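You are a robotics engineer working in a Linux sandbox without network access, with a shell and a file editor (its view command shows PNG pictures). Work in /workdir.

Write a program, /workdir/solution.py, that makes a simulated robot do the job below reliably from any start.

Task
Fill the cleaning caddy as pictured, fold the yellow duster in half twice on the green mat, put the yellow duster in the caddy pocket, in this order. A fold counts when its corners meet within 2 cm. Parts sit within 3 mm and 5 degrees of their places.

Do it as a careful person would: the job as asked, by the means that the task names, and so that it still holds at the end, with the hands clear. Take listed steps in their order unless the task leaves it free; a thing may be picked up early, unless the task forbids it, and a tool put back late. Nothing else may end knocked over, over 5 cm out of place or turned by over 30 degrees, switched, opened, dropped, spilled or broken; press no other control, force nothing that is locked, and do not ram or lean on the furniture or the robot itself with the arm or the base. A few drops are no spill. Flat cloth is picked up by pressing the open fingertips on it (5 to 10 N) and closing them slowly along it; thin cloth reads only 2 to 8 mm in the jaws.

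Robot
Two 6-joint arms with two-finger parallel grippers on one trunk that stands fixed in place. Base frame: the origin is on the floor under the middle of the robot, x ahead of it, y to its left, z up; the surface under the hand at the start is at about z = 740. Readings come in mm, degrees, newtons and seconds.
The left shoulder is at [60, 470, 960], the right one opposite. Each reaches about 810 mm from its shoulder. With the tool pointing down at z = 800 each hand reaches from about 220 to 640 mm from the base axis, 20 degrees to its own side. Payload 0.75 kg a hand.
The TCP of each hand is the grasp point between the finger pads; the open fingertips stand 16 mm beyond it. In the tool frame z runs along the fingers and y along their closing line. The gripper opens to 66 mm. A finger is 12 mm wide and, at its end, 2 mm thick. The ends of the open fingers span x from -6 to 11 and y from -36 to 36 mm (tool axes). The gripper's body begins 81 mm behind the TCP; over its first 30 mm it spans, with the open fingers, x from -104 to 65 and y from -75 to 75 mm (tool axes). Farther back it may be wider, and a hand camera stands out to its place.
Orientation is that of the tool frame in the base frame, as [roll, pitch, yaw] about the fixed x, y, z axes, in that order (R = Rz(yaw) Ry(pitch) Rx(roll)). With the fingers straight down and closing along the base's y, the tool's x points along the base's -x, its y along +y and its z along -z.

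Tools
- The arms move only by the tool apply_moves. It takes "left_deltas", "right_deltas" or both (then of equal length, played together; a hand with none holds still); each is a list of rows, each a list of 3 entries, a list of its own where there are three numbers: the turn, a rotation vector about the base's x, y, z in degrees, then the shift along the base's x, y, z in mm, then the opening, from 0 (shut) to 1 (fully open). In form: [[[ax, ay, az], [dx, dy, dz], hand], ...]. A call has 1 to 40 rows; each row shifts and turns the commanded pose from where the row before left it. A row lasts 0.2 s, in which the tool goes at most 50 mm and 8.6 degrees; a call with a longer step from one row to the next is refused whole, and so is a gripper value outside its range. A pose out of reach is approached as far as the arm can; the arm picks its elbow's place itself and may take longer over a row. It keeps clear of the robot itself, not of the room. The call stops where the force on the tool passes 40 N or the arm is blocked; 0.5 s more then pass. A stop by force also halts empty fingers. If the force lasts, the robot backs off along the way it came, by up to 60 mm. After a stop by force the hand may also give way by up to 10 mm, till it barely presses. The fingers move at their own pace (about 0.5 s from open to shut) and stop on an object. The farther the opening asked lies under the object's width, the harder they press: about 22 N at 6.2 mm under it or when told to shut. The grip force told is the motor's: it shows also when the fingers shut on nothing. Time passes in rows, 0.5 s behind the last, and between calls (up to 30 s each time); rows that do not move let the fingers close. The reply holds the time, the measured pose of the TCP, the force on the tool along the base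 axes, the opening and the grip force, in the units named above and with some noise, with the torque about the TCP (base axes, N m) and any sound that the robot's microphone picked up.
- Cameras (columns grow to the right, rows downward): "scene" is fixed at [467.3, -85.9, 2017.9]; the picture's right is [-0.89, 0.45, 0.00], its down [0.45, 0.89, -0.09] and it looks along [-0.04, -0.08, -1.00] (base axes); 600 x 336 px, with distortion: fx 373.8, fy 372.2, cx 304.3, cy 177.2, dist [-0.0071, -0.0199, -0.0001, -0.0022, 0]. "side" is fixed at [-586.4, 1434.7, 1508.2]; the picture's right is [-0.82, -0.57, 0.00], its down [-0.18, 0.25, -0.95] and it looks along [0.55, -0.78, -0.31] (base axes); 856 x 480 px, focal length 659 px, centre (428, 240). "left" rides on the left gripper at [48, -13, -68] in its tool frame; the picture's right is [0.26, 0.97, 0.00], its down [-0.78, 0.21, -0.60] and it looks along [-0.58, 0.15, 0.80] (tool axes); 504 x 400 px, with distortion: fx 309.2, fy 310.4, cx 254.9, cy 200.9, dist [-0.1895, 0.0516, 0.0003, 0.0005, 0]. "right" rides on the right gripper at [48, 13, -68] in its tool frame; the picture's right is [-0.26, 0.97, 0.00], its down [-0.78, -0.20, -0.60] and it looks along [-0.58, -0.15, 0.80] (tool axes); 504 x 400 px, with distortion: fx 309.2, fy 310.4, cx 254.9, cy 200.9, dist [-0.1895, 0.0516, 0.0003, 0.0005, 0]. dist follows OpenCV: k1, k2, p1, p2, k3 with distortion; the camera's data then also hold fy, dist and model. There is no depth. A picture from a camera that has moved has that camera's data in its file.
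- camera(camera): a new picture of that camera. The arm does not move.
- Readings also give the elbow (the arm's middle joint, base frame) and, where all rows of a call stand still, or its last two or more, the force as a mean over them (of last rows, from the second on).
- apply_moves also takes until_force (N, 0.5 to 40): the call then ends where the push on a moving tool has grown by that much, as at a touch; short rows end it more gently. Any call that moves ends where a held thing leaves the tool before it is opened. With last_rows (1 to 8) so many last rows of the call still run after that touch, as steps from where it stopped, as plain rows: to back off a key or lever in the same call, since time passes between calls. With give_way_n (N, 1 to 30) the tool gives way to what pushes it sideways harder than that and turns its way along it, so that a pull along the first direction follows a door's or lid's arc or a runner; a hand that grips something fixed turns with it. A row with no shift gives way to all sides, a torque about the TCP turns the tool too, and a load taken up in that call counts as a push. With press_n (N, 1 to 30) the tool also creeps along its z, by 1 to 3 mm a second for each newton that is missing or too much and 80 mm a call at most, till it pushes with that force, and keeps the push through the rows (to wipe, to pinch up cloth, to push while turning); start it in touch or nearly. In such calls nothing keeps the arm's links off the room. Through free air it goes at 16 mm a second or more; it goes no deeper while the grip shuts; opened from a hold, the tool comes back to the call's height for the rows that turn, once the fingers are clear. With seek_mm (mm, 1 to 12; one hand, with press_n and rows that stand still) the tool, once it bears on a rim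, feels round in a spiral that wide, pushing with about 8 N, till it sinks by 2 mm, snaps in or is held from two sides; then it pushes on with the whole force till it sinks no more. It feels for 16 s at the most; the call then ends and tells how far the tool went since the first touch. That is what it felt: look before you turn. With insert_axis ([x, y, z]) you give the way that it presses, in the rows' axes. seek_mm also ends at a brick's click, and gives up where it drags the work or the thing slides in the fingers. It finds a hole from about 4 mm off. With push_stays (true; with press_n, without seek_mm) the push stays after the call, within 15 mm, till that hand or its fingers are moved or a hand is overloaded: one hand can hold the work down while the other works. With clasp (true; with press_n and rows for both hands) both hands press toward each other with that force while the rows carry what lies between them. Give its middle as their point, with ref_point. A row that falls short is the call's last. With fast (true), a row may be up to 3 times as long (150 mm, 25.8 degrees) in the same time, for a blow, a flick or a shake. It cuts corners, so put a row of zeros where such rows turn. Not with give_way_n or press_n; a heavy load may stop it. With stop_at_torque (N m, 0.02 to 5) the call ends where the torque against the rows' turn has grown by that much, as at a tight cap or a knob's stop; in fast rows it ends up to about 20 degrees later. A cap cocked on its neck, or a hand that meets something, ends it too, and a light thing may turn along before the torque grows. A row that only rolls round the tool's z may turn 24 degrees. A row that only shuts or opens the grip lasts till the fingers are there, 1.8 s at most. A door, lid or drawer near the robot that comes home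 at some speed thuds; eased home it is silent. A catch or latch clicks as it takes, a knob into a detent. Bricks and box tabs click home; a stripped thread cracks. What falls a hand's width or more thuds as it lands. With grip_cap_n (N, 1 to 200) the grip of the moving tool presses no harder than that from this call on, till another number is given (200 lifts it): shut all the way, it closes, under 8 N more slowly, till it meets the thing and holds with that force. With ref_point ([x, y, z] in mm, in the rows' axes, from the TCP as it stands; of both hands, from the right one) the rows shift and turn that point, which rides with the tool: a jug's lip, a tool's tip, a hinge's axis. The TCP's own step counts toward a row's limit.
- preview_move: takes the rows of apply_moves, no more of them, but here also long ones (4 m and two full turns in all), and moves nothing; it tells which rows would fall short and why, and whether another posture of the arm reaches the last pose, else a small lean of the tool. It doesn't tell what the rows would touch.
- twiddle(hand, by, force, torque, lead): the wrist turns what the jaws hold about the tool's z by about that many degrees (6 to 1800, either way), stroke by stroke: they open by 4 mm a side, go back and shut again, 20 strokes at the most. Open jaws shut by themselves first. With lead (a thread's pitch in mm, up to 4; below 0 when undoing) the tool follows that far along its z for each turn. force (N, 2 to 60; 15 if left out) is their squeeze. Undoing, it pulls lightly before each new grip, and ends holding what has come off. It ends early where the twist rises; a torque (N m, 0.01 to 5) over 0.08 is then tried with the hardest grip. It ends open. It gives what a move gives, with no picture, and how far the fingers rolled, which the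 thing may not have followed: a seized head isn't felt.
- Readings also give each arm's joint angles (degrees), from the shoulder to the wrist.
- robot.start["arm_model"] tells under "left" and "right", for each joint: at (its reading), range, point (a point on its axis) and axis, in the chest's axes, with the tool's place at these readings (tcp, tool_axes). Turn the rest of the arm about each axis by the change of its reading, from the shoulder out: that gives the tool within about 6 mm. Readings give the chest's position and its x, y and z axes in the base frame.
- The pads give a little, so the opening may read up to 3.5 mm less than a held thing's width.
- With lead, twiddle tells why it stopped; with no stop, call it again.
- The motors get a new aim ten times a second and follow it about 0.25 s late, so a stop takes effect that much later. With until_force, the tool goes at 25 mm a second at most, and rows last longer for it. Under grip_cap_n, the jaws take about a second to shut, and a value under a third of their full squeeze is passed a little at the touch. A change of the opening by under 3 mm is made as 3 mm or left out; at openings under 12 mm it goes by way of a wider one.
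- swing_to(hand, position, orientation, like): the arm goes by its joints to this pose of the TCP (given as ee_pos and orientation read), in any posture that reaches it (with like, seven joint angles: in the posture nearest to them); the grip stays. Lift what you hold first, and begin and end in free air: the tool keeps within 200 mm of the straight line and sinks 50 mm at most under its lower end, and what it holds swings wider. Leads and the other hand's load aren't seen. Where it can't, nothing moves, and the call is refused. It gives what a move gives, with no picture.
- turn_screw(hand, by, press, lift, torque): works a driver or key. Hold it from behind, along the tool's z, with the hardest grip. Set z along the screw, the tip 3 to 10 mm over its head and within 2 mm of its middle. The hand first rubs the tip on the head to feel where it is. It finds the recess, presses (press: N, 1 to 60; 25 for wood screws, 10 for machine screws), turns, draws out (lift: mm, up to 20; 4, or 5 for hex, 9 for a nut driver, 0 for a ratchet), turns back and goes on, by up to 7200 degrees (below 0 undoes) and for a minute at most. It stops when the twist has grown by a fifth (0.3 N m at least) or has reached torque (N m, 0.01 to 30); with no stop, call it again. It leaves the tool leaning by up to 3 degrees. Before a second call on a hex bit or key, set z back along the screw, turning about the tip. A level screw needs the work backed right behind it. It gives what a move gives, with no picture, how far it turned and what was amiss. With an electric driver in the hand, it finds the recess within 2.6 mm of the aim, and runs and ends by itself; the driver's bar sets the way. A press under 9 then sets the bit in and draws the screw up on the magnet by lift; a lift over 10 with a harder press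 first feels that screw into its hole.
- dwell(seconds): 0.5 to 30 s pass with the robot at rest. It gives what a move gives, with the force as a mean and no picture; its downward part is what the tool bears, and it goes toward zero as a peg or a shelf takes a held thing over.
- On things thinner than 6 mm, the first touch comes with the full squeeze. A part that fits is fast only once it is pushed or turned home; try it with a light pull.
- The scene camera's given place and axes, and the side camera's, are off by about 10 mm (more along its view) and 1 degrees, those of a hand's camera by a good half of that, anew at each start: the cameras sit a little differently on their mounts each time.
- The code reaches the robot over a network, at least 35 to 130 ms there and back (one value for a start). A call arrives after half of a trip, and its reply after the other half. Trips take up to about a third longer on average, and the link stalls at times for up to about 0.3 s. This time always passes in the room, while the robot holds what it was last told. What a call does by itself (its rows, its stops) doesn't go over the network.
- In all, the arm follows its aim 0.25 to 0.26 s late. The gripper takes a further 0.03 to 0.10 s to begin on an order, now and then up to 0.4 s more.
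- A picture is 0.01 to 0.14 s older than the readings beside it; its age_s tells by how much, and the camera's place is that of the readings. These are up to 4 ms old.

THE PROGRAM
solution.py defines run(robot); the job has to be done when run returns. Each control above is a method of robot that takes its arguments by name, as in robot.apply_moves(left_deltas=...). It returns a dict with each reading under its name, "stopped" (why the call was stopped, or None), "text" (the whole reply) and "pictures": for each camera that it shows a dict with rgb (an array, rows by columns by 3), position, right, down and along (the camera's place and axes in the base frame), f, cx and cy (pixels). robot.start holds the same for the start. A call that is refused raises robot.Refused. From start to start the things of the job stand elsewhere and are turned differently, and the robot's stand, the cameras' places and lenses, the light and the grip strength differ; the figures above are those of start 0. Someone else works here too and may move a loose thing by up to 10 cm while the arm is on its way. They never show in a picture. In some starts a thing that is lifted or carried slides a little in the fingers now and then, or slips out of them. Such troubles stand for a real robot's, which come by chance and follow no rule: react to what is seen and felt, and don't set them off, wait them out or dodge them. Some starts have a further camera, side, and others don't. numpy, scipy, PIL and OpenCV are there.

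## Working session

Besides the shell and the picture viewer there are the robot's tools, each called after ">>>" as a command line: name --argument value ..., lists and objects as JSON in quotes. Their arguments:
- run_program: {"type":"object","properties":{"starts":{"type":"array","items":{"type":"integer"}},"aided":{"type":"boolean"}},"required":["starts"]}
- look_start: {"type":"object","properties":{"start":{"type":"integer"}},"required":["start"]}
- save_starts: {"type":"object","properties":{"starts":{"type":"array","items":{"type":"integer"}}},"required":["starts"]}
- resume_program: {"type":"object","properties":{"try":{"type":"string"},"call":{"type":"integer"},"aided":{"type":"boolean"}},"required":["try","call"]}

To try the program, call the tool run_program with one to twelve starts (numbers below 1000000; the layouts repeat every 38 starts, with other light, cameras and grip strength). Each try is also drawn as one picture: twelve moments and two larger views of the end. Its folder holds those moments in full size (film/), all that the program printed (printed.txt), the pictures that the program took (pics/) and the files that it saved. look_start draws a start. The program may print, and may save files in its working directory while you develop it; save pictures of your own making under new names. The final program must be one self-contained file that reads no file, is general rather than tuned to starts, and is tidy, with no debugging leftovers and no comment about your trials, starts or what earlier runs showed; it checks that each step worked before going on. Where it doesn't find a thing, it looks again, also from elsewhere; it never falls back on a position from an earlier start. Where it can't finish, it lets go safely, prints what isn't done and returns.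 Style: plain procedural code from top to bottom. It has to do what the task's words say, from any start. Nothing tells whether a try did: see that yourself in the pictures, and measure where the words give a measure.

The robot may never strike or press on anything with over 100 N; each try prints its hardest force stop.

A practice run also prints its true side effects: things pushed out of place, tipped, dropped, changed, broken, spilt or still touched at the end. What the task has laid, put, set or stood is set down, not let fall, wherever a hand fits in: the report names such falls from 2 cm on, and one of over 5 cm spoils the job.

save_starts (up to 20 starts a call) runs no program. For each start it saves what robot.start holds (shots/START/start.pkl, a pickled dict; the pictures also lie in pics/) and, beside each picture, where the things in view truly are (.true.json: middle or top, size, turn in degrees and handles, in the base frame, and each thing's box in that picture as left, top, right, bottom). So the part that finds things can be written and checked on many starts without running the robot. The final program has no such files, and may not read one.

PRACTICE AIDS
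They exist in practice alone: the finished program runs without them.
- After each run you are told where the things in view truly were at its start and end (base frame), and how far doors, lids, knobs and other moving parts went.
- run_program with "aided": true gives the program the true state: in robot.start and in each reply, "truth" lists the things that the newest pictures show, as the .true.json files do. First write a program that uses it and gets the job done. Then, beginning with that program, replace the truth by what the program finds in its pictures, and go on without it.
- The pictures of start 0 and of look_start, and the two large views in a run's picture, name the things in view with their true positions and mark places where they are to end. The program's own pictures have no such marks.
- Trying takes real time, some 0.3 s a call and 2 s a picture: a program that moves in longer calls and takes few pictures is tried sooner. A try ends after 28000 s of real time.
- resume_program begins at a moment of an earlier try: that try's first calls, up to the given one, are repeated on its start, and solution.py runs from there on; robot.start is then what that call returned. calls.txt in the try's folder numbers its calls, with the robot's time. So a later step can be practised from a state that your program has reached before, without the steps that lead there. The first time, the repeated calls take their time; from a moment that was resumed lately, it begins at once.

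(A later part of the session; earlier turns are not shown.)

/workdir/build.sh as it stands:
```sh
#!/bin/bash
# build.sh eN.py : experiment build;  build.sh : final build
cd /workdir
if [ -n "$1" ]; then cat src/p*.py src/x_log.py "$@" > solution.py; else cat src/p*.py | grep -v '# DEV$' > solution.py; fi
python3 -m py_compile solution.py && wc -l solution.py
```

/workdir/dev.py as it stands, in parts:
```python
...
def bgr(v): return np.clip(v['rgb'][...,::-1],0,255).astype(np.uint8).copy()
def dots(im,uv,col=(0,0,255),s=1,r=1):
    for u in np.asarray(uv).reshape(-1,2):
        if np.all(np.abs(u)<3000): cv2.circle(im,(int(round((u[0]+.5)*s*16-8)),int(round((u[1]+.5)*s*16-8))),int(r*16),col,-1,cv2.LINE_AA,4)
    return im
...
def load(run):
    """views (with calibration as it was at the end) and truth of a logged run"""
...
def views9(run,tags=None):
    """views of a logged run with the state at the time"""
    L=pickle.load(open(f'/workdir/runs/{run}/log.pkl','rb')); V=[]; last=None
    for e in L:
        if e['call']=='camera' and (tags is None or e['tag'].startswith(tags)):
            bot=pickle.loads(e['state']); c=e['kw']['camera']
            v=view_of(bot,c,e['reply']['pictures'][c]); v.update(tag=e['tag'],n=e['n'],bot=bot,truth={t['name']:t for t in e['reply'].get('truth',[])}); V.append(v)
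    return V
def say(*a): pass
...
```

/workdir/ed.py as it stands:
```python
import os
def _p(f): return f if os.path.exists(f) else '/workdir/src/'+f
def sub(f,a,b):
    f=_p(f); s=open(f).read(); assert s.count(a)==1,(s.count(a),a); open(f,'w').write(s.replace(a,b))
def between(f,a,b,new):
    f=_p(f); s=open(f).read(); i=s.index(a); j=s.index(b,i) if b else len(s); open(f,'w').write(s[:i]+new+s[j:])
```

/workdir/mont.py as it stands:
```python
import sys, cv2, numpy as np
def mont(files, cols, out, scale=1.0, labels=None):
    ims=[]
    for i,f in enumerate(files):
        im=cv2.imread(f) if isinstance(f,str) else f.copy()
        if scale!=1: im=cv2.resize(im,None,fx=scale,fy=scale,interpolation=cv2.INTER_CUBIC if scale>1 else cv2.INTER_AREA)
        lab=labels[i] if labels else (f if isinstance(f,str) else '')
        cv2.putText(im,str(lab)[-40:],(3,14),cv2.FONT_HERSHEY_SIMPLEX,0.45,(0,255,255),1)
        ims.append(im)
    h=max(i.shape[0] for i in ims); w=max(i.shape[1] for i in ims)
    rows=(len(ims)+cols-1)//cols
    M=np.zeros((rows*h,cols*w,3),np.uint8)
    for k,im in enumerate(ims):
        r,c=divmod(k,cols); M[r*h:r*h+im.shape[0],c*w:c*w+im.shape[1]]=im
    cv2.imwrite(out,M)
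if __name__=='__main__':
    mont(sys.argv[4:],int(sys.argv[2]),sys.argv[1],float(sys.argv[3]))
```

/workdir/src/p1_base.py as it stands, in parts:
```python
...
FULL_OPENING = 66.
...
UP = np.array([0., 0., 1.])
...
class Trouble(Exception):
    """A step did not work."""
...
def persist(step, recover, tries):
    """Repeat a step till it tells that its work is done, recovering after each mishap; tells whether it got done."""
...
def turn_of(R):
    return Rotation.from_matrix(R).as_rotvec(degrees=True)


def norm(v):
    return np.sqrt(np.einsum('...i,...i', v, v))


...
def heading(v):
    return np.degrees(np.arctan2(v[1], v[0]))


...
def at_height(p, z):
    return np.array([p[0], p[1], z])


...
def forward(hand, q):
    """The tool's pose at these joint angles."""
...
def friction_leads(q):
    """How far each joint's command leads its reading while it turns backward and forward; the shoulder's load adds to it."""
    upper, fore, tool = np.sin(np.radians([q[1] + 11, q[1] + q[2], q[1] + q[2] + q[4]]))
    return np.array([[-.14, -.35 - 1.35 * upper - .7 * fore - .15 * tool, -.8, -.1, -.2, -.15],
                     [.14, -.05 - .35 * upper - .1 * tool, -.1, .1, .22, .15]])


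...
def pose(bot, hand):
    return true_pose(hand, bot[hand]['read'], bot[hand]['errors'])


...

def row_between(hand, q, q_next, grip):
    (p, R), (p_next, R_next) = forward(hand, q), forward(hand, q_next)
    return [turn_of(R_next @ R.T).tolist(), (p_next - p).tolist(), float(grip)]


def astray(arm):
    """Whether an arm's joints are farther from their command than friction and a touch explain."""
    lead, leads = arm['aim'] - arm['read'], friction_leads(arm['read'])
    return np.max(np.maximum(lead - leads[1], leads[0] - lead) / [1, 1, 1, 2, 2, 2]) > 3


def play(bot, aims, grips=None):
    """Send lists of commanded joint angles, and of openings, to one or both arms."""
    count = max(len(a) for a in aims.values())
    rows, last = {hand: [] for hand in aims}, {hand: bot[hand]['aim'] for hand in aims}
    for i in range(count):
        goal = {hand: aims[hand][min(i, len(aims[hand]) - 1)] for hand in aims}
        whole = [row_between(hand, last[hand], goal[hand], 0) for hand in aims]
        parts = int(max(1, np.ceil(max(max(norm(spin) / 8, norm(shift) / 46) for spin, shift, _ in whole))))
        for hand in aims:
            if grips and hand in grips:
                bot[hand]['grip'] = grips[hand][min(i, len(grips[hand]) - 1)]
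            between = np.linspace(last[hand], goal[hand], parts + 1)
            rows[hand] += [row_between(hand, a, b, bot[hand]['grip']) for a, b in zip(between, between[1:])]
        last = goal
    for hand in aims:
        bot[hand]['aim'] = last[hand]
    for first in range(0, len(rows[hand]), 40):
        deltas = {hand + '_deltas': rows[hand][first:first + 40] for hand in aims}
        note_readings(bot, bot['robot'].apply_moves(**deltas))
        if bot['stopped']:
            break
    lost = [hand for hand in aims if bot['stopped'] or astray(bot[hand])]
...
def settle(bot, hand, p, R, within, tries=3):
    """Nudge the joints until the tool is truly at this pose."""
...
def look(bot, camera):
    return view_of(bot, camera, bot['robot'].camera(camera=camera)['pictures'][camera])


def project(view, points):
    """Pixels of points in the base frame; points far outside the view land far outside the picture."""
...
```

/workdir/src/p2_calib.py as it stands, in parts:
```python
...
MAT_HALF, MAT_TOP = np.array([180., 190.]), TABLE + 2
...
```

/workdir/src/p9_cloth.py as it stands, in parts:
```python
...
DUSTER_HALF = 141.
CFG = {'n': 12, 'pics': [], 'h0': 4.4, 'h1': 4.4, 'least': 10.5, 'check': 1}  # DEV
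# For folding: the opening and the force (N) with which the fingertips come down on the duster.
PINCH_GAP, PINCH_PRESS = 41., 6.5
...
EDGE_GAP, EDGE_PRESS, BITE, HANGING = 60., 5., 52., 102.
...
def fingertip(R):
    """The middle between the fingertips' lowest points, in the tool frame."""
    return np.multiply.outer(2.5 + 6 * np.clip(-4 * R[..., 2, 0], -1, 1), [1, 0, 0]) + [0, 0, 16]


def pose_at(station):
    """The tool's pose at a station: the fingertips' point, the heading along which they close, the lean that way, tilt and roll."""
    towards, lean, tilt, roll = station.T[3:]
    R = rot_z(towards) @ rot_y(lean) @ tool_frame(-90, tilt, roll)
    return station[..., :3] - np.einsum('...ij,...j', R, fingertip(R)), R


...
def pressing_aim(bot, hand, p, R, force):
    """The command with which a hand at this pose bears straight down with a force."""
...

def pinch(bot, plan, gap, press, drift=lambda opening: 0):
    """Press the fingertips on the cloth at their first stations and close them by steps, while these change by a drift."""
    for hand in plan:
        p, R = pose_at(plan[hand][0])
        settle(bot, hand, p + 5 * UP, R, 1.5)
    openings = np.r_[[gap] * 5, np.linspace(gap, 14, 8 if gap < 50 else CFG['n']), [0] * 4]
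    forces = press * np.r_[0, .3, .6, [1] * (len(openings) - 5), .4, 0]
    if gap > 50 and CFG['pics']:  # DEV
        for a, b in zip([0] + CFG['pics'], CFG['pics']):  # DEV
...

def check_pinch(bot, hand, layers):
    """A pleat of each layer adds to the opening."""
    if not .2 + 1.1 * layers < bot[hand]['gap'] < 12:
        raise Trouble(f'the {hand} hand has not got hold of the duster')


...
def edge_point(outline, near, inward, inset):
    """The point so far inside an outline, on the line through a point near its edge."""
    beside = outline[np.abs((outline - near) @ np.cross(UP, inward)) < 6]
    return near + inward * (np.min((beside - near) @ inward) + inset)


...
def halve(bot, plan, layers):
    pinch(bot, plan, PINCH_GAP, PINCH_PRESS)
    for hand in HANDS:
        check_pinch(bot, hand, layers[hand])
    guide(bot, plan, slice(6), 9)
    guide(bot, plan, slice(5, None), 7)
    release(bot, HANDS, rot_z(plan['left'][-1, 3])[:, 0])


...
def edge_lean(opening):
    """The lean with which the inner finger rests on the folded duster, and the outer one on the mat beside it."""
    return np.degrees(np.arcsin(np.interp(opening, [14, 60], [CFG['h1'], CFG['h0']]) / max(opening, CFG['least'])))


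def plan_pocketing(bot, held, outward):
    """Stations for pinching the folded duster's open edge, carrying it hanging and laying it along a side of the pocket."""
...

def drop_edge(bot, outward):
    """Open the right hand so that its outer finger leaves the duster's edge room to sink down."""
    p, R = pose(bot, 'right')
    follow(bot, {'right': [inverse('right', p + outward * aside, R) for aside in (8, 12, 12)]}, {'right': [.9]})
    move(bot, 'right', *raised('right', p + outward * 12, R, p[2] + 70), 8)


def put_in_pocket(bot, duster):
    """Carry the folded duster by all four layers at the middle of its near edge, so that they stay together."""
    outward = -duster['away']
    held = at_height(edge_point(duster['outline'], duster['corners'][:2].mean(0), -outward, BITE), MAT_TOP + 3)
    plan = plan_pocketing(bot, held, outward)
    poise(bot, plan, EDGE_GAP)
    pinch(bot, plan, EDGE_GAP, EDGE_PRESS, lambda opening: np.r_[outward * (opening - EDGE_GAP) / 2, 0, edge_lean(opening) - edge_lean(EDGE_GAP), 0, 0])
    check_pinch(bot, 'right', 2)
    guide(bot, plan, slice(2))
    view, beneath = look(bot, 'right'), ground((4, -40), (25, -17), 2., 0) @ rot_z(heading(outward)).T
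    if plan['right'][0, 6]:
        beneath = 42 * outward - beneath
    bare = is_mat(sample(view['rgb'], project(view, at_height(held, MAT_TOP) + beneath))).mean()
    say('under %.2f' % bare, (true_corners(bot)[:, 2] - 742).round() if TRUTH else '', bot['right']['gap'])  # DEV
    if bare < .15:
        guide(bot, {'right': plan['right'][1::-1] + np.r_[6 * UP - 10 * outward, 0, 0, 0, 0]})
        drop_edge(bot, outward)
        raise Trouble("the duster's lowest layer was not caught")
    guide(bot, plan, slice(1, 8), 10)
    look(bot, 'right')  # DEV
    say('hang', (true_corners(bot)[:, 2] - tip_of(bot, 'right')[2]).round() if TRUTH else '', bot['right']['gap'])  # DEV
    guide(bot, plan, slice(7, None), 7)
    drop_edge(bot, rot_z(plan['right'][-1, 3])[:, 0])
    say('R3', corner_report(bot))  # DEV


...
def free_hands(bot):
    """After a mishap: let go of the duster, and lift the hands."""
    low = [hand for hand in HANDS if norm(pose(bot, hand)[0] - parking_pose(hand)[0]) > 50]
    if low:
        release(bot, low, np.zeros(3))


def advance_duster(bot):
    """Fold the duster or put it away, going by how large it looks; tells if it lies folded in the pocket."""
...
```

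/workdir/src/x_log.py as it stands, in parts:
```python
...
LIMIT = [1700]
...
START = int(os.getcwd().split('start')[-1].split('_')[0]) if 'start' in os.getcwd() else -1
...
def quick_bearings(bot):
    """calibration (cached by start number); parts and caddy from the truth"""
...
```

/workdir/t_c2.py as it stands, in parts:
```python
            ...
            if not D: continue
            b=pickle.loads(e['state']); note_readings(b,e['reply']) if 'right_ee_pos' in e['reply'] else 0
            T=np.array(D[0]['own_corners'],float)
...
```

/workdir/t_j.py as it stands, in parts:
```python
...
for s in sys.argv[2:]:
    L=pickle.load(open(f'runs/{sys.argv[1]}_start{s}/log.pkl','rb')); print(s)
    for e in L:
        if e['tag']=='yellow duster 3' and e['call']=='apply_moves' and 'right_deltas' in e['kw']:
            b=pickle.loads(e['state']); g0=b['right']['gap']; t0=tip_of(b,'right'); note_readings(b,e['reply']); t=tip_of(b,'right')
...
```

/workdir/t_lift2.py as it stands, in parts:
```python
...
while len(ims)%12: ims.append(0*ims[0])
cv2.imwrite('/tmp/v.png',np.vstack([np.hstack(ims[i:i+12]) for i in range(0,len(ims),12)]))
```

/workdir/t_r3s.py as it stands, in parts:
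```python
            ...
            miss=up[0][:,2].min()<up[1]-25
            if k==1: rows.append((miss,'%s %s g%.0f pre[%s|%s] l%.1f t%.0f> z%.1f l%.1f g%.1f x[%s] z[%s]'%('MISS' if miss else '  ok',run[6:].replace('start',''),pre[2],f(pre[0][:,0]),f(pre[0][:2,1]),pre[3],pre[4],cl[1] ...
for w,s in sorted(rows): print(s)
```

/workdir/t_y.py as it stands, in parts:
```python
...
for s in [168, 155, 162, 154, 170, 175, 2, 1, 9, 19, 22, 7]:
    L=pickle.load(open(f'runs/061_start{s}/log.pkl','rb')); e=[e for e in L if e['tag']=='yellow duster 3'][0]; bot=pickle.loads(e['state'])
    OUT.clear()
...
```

```bash
cd /workdir; cat > t_st.py <<'EOF'
from dev import *
import re
rows=[]
for s in sys.argv[2:]:
    d=f'runs/{sys.argv[1]}_start{s}'
    V=[v for v in views9(d[5:],'yellow duster 3') if v['camera']=='right'][:5]
    ims=[]
    for v in V:
        im=bgr(v); im=np.clip(im*1.3,0,255).astype(np.uint8); du=v['bot']['duster']
        dots(im,project(v,np.c_[du['outline'][::8,:2],np.full(len(du['outline'][::8]),742.)]),(0,0,255),r=1.2)
        im=cv2.resize(im[20:300,130:480],(350,280)); cv2.putText(im,'%s g%.0f'%(s,v['gap']),(5,270),0,.7,(255,255,255),2); ims.append(im)
    rows.append(np.hstack(ims+[0*ims[0]]*(5-len(ims))))
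cv2.imwrite('/tmp/v.png',np.vstack(rows))
EOF
python3 t_st.py 066 1028 1013 1030 154; tail -25 runs/066_start1057/say.txt | cut -c1-200; grep -h -A12 "plan3" runs/066_start1028/say.txt runs/066_start168/say.txt| cut -c1-160
```

```text
       ~~~~^^
  File "solution.py", line 2257, in <lambda>
    persist(lambda: advance_duster(bot), lambda: free_hands(bot), 3)
                    ~~~~~~~~~~~~~~^^^^^
  File "solution.py", line 2063, in advance_duster
    (fold_once if layers < 1.4 else fold_again if layers < 2.7 else put_in_pocket)(bot, duster)
    ~~~~~~~~~~~~~~~~~~~~~~~~~~~~~~~~~~~~~~~~~~~~~~~~~~~~~~~~~~~~~~~~~~~~~~~~~~~~~~^^^^^^^^^^^^^
  File "solution.py", line 2020, in put_in_pocket
    pinch(bot, plan, EDGE_GAP, EDGE_PRESS, lambda opening: np.r_[outward * (opening - EDGE_GAP) / 2, 0, edge_lean(opening) - edge_lean(EDGE_GAP), 0, 0])
    ~~~~~^^^^^^^^^^^^^^^^^^^^^^^^^^^^^^^^^^^^^^^^^^^^^^^^^^^^^^^^^^^^^^^^^^^^^^^^^^^^^^^^^^^^^^^^^^^^^^^^^^^^^^^^^^^^^^^^^^^^^^^^^^^^^^^^^^^^^^^^^^^^^^^
  File "solution.py", line 1882, in pinch
    play(bot, aims, {hand: openings / FULL_OPENING for hand in plan})
    ~~~~^^^^^^^^^^^^^^^^^^^^^^^^^^^^^^^^^^^^^^^^^^^^^^^^^^^^^^^^^^^^^
  File "solution.py", line 272, in play
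    note_readings(bot, bot['robot'].apply_moves(**deltas))
                       ~~~~~~~~~~~~~~~~~~~~~~~~^^^^^^^^^^
  File "solution.py", line 2110, in call
    r = getattr(self.robot, name)(**kw)
           ~~~~~~~~~~~~^^
Refused: row 1 steps farther than a row can; nothing moved

[39 127s] plan3 2.1 [-173.   15.    0.    0.]
[42 137s] stray 6
[46 143s]    anchor right [-0.5  0.1 -0.   0.1 -1.7  0.2]
[47 144s] pinch stopped stopped in row 10 (right hand): the held thing left the tool; the commanded pose is now the measured one
[48 144s] stage g41 [-0.2  3.2] [2. 2. 1.]
[49 146s]    anchor right [-0.4  0.2  0.1 -1.  -1.9  1.2]
[50 147s] pinch stopped stopped in row 4 (right hand): the held thing left the tool; the commanded pose is now the measured one
[51 147s] stage g25 [-0.1  3.8] [ 0. -0. -0.]
[52 149s]    anchor right [-0.6  0.4  0.3 -2.9 -2.2  2.3]
[53 150s] pinch stopped stopped in row 3 (right hand): the force on the tool passed its limit at 40 N (the readings are from after the stop); the commanded pose
[54 150s] stage g13 [0.6 5.1] [ 0.  0. -1.]
[55 151s] gaps 6.9
[58 154s] under 0.01 [ 1. 82. 62. 59.] 7.3
--
[35 128s] plan3 5.8 [-267.   25.   24.    0.]
[38 138s] stray 0
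[39 142s]    anchor right [-0.5  0.3 -0.6 -0.3 -0.9  0.2]
[40 142s] pinch stopped stopped in row 10 (right hand): the held thing left the tool; the commanded pose is now the measured one
[41 142s] stage g43 [-0.1  3.3] [-3. -3. -1.]
[42 145s]    anchor right [-0.6  0.   0.1 -0.4 -1.2  0.2]
[43 145s] pinch stopped stopped in row 4 (right hand): the held thing left the tool; the commanded pose is now the measured one
[44 145s] stage g25 [-0.6  3. ] [-1.  0. -1.]
[46 147s] stage g15 [-0.2  4.1] [-12.  -7.  23.]
[47 148s]    anchor right [  0.1  -0.7   2.7 -13.9  -5.3  14.2]
[48 149s] pinch stopped stopped in row 2 (right hand): the force on the tool passed its limit at 40 N (the readings are from after the stop); the commanded pose
[48 149s] TROUBLE stopped in row 2 (right hand): the force on the tool passed its limit at 40 N (the readings are from after the stop); the commanded pose is no
```

View /tmp/v.png

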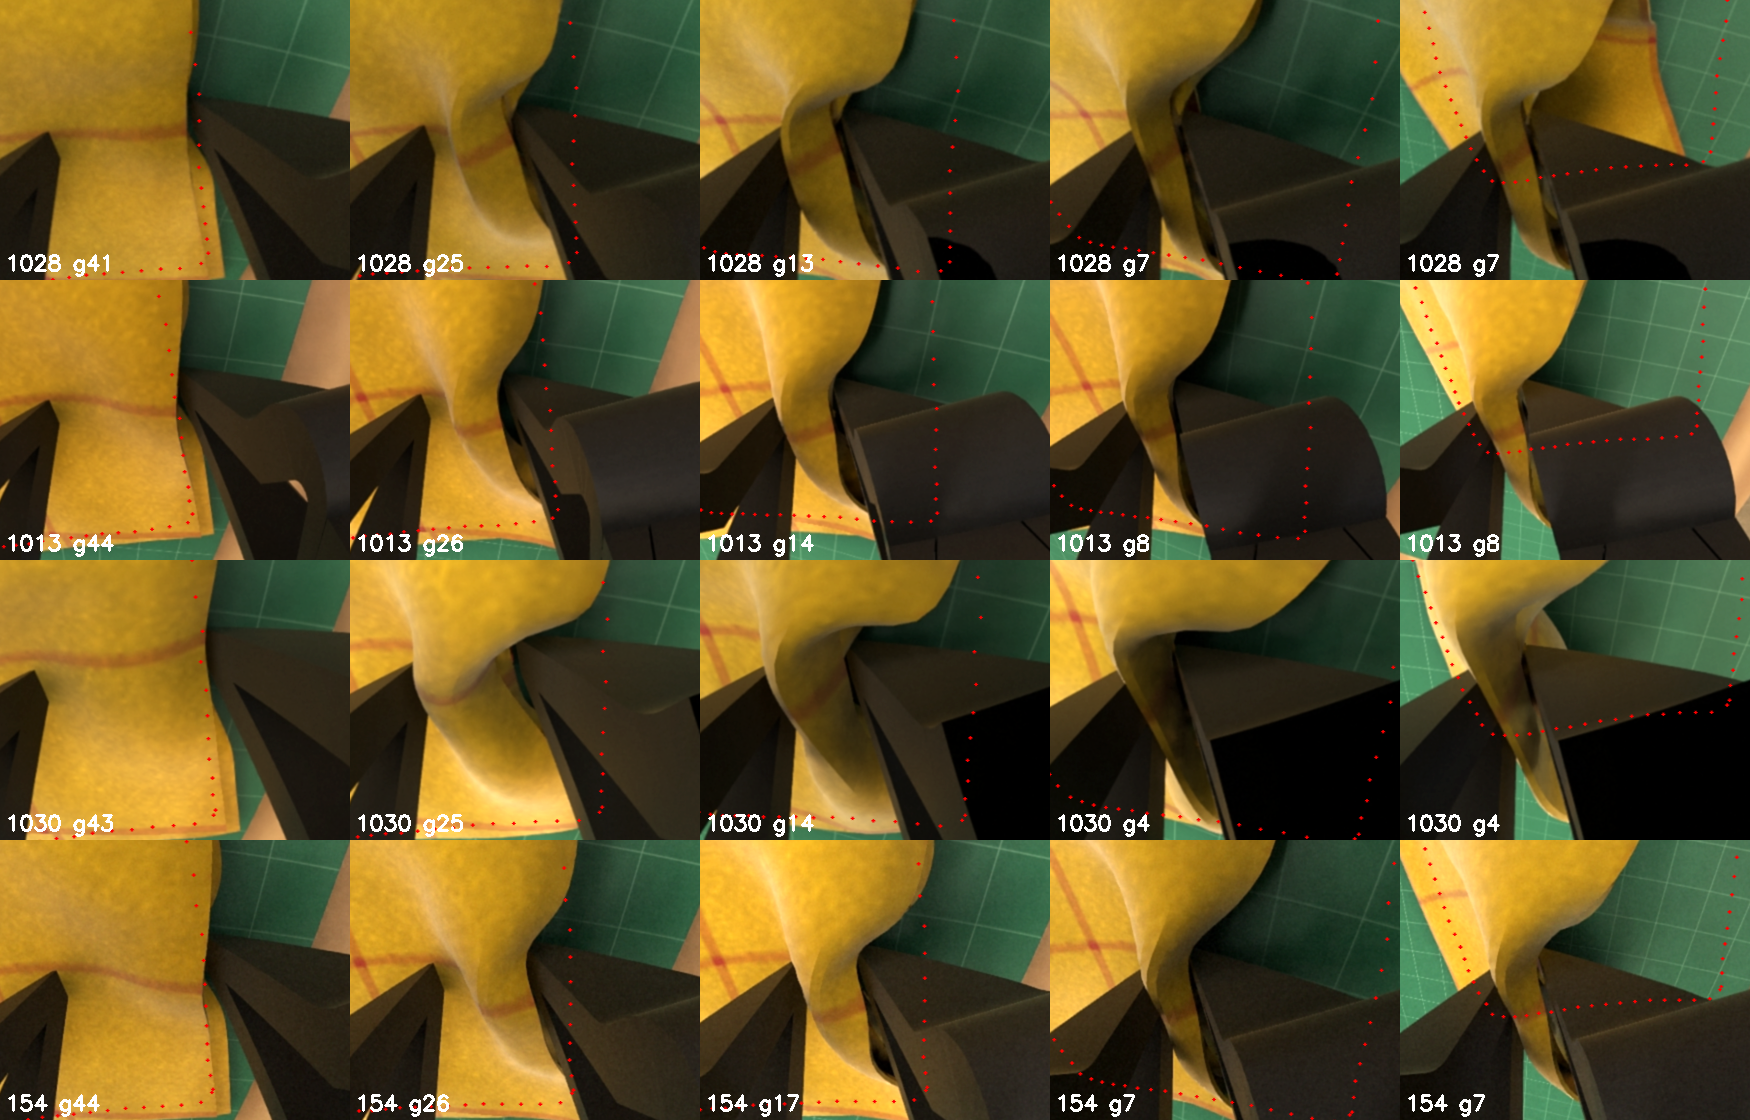

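```bash
cd /workdir; cat > /tmp/ed1.py <<'EOF'
from ed import *
f='src/p9_cloth.py'
between(f,"def pinch(bot","def check_pinch",'''def bear_down(bot, stations, openings, forces):
    """Play rows in which the fingertips press on the cloth at these stations; tells whether they were played to the end."""
    aims = {hand: [pressing_aim(bot, hand, *pose_at(station), force) for station, force in zip(stations[hand], forces)]
            for hand in stations}
    try:
        play(bot, aims, {hand: np.array(openings) / FULL_OPENING for hand in stations})
    except Trouble as trouble:
        say('pinch stopped', str(trouble)[:70])  # DEV
        if 'left the tool' not in str(trouble):
            raise
        return False
    return True


def alight(bot, plan):
    for hand in plan:
        p, R = pose_at(plan[hand][0])
        settle(bot, hand, p + 5 * UP, R, 1.5)


def pinch(bot, plan):
    """Press both hands' fingertips on the cloth at their first stations, and close them slowly."""
    alight(bot, plan)
    openings = np.r_[[PINCH_GAP] * 5, np.linspace(PINCH_GAP, 14, 8), [0] * 4]
    forces = PINCH_PRESS * np.r_[0, .3, .6, [1] * 12, .4, 0]
    for _ in range(4):
        if bear_down(bot, {hand: [plan[hand][0]] * len(forces) for hand in plan}, openings, forces):
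            break
        openings = np.minimum(openings, min(bot[hand]['gap'] for hand in plan))
    say('gaps', *[bot[h]['gap'] for h in plan])  # DEV


''')
sub(f,"    pinch(bot, plan, PINCH_GAP, PINCH_PRESS)\n","    pinch(bot, plan)\n")
sub(f,"CFG = {'n': 12, 'pics': [], 'h0': 4.4, 'h1': 4.4, 'least': 10.5, 'check': 1}","CFG = {'step': 15, 'last': 18, 'h0': 4.4, 'h1': 4.2, 'least': 11, 'again': 0, 'catch': 4}")
sub(f,"def drop_edge(",'''def gather(bot, plan, held, outward):
    """Pleat the folded duster's edge: the inner finger pins it down while the outer one pushes it up along the mat.

    The outer finger tends to stick, so each stroke is short and starts from where the hand has got to; for the last, it stays.
    """
    def station(opening, middle):
        return np.r_[held + outward * middle, heading(outward), edge_lean(opening), plan['right'][0, 5:]]

    alight(bot, plan)
    bear_down(bot, {'right': [plan['right'][0]] * 5}, [EDGE_GAP] * 5, EDGE_PRESS * np.array([0, .3, .6, 1, 1]))
    again = CFG['again']  # DEV
    for _ in range(9):
        gap, (p, R) = bot['right']['gap'], pose(bot, 'right')
        lag = (p + R @ fingertip(R) - held) @ outward - gap / 2
        say('stage g%.0f lag%.0f' % (gap, lag), np.sort([(p + R @ (fingertip(R) + [0, s * gap / 2, 0]))[2] - 742 for s in (-1, 1)]), 'F%.0f' % norm(bot['right']['force']))  # DEV
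        if gap > CFG['last'] + 5:
            goal = max(gap - CFG['step'], CFG['last'])
            shares = np.linspace(0, 1, int((gap - goal) / 4) + 2)
            openings = gap + (goal - gap) * shares
            stations = [station(opening, lag - min(lag, CFG['catch']) * share + opening / 2) for opening, share in zip(openings, shares)]
            bear_down(bot, {'right': stations}, openings, [EDGE_PRESS] * len(shares))
            continue
        openings = np.r_[np.arange(gap, 13, -4), [0] * 5]
        stations = [station(opening, lag + gap - max(opening, 6) / 2) for opening in openings]
        plan['right'][0] = stations[-1]
        if bear_down(bot, {'right': stations}, openings, EDGE_PRESS * np.r_[[1] * (len(openings) - 2), .4, 0]):
            say('stage end g%.1f F%.0f' % (bot['right']['gap'], norm(bot['right']['force'])))  # DEV
            if bot['right']['gap'] > 6 and again:  # DEV
                again -= 1  # DEV
                bear_down(bot, {'right': [station(14, lag + gap - 7)] * 3}, [14] * 3, [EDGE_PRESS] * 3)  # DEV
                continue  # DEV
            return
    raise Trouble("the fingers don't close on the duster")


def drop_edge(''')
between(f,"    pinch(bot, plan, EDGE_GAP, EDGE_PRESS","    check_pinch(bot, 'right', 2)","    gather(bot, plan, held, outward)\n    look(bot, 'right')  # DEV\n")
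f='src/p1_base.py'
between(f,"def row_between(","def astray",'''def rows_between(hand, q, q_next, count):
    """The turns and shifts that take the command from one set of joint angles to another in so many rows."""
    poses = [forward(hand, between) for between in np.linspace(q, q_next, count + 1)]
    return np.array([(turn_of(R_next @ R.T), p_next - p) for (p, R), (p_next, R_next) in zip(poses, poses[1:])])


''')
between(f,"        whole = [row_between","        last = goal",'''        parts, excess = 0, 2
        while excess > 1:
            parts += 1
            moves = {hand: rows_between(hand, last[hand], goal[hand], parts) for hand in aims}
            excess = max(np.max(norm(moves[hand]) / [8.2, 47]) for hand in aims)
        for hand in aims:
            if grips and hand in grips:
                bot[hand]['grip'] = float(np.clip(grips[hand][min(i, len(grips[hand]) - 1)], 0, 1))
            rows[hand] += [[*row, bot[hand]['grip']] for row in moves[hand].tolist()]
''')
EOF
PYTHONPATH=. python3 /tmp/ed1.py; grep -n "row_between" src/*.py; sed -n '/^def play/,/^def follow/p' src/p1_base.py; cat > e46.py <<'EOF'


def experiment(bot):
    LIMIT[0] = 400
    k = STARTS.index(START) % 2
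    CFG.update([dict(step=15, last=18, again=2), dict(step=32, last=28)][k])
    quick_bearings(bot)
    say('cfg', k)
    persist(lambda: advance_duster(bot), lambda: free_hands(bot), 3)


STARTS = [168, 154, 9, 170, 1028, 1026, 1057, 1032, 1020, 1013, 1029, 1030]
EOF
./build.sh e46.py; cat > t_dry2.py <<'EOF'
from dev import *
import pickle
L=pickle.load(open('runs/066_start1030/log.pkl','rb'))
e=[e for e in L if e['tag']=='yellow duster 3' and e['call']=='apply_moves'][2]
bot=pickle.loads(e['state'])
class R:
    Refused=ValueError
    def apply_moves(s,**kw):
        rows=kw['right_deltas']; print(len(rows),[round(r[2]*66) for r in rows],type(rows[0][0]),type(rows[0][2]),max(norm(np.array(r[1])) for r in rows).round(1),max(norm(np.array(r[0])) for r in rows).round(1))
        r=dict(e['reply']); p,Rm=forward('right',bot['right']['aim']-friction_leads(bot['right']['aim']).mean(0))
        r['right_ee_pos']=p; r['right_orientation']=Rotation.from_matrix(Rm).as_euler('xyz',degrees=True); r['right_opening']=max(rows[-1][2]*66,4); r['stopped']=None
        return r
    def swing_to(s,**kw): raise ValueError
bot['robot']=R(); du=bot['duster']; out=-du['away']
held=at_height(edge_point(du['outline'],du['corners'][:2].mean(0),-out,BITE),MAT_TOP+3)
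plan=plan_pocketing(bot,held,out); gather(bot,plan,held,out); print(plan['right'][:2])
EOF
python3 t_dry2.py
```

```text
def play(bot, aims, grips=None):
    """Send lists of commanded joint angles, and of openings, to one or both arms."""
    count = max(len(a) for a in aims.values())
    rows, last = {hand: [] for hand in aims}, {hand: bot[hand]['aim'] for hand in aims}
    for i in range(count):
        goal = {hand: aims[hand][min(i, len(aims[hand]) - 1)] for hand in aims}
        parts, excess = 0, 2
        while excess > 1:
            parts += 1
            moves = {hand: rows_between(hand, last[hand], goal[hand], parts) for hand in aims}
            excess = max(np.max(norm(moves[hand]) / [8.2, 47]) for hand in aims)
        for hand in aims:
            if grips and hand in grips:
                bot[hand]['grip'] = float(np.clip(grips[hand][min(i, len(grips[hand]) - 1)], 0, 1))
            rows[hand] += [[*row, bot[hand]['grip']] for row in moves[hand].tolist()]
        last = goal
    for hand in aims:
        bot[hand]['aim'] = last[hand]
    for first in range(0, len(rows[hand]), 40):
        deltas = {hand + '_deltas': rows[hand][first:first + 40] for hand in aims}
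        note_readings(bot, bot['robot'].apply_moves(**deltas))
        if bot['stopped']:
            break
    lost = [hand for hand in aims if bot['stopped'] or astray(bot[hand])]
    short = any(norm(forward(hand, last[hand])[0] - forward(hand, bot[hand]['read'])[0]) > 25 for hand in lost)
    reason = bot['stopped'] or short and 'an arm fell short of its goal'
    for hand in lost:
        say('   anchor', hand, bot[hand]['aim'] - bot[hand]['read'])  # DEV
        anchor(bot, hand)
    if reason:
        raise Trouble(reason)


def follow(bot, paths, grips=None):
2296 solution.py
5 [60, 60, 60, 60, 60] <class 'list'> <class 'float'> 8.3 1.1
5 [60, 56, 52, 49, 45] <class 'list'> <class 'float'> 5.6 0.4
5 [45, 41, 38, 34, 30] <class 'list'> <class 'float'> 5.7 0.9
5 [30, 27, 24, 21, 18] <class 'list'> <class 'float'> 5.7 2.0
7 [18, 14, 0, 0, 0, 0, 0] <class 'list'> <class 'float'> 5.6 5.3
[[ 337.72  -97.15  745.   -162.56   22.45    0.      0.  ]
 [ 386.2   -81.91  815.   -162.56   15.      0.      0.  ]]
```

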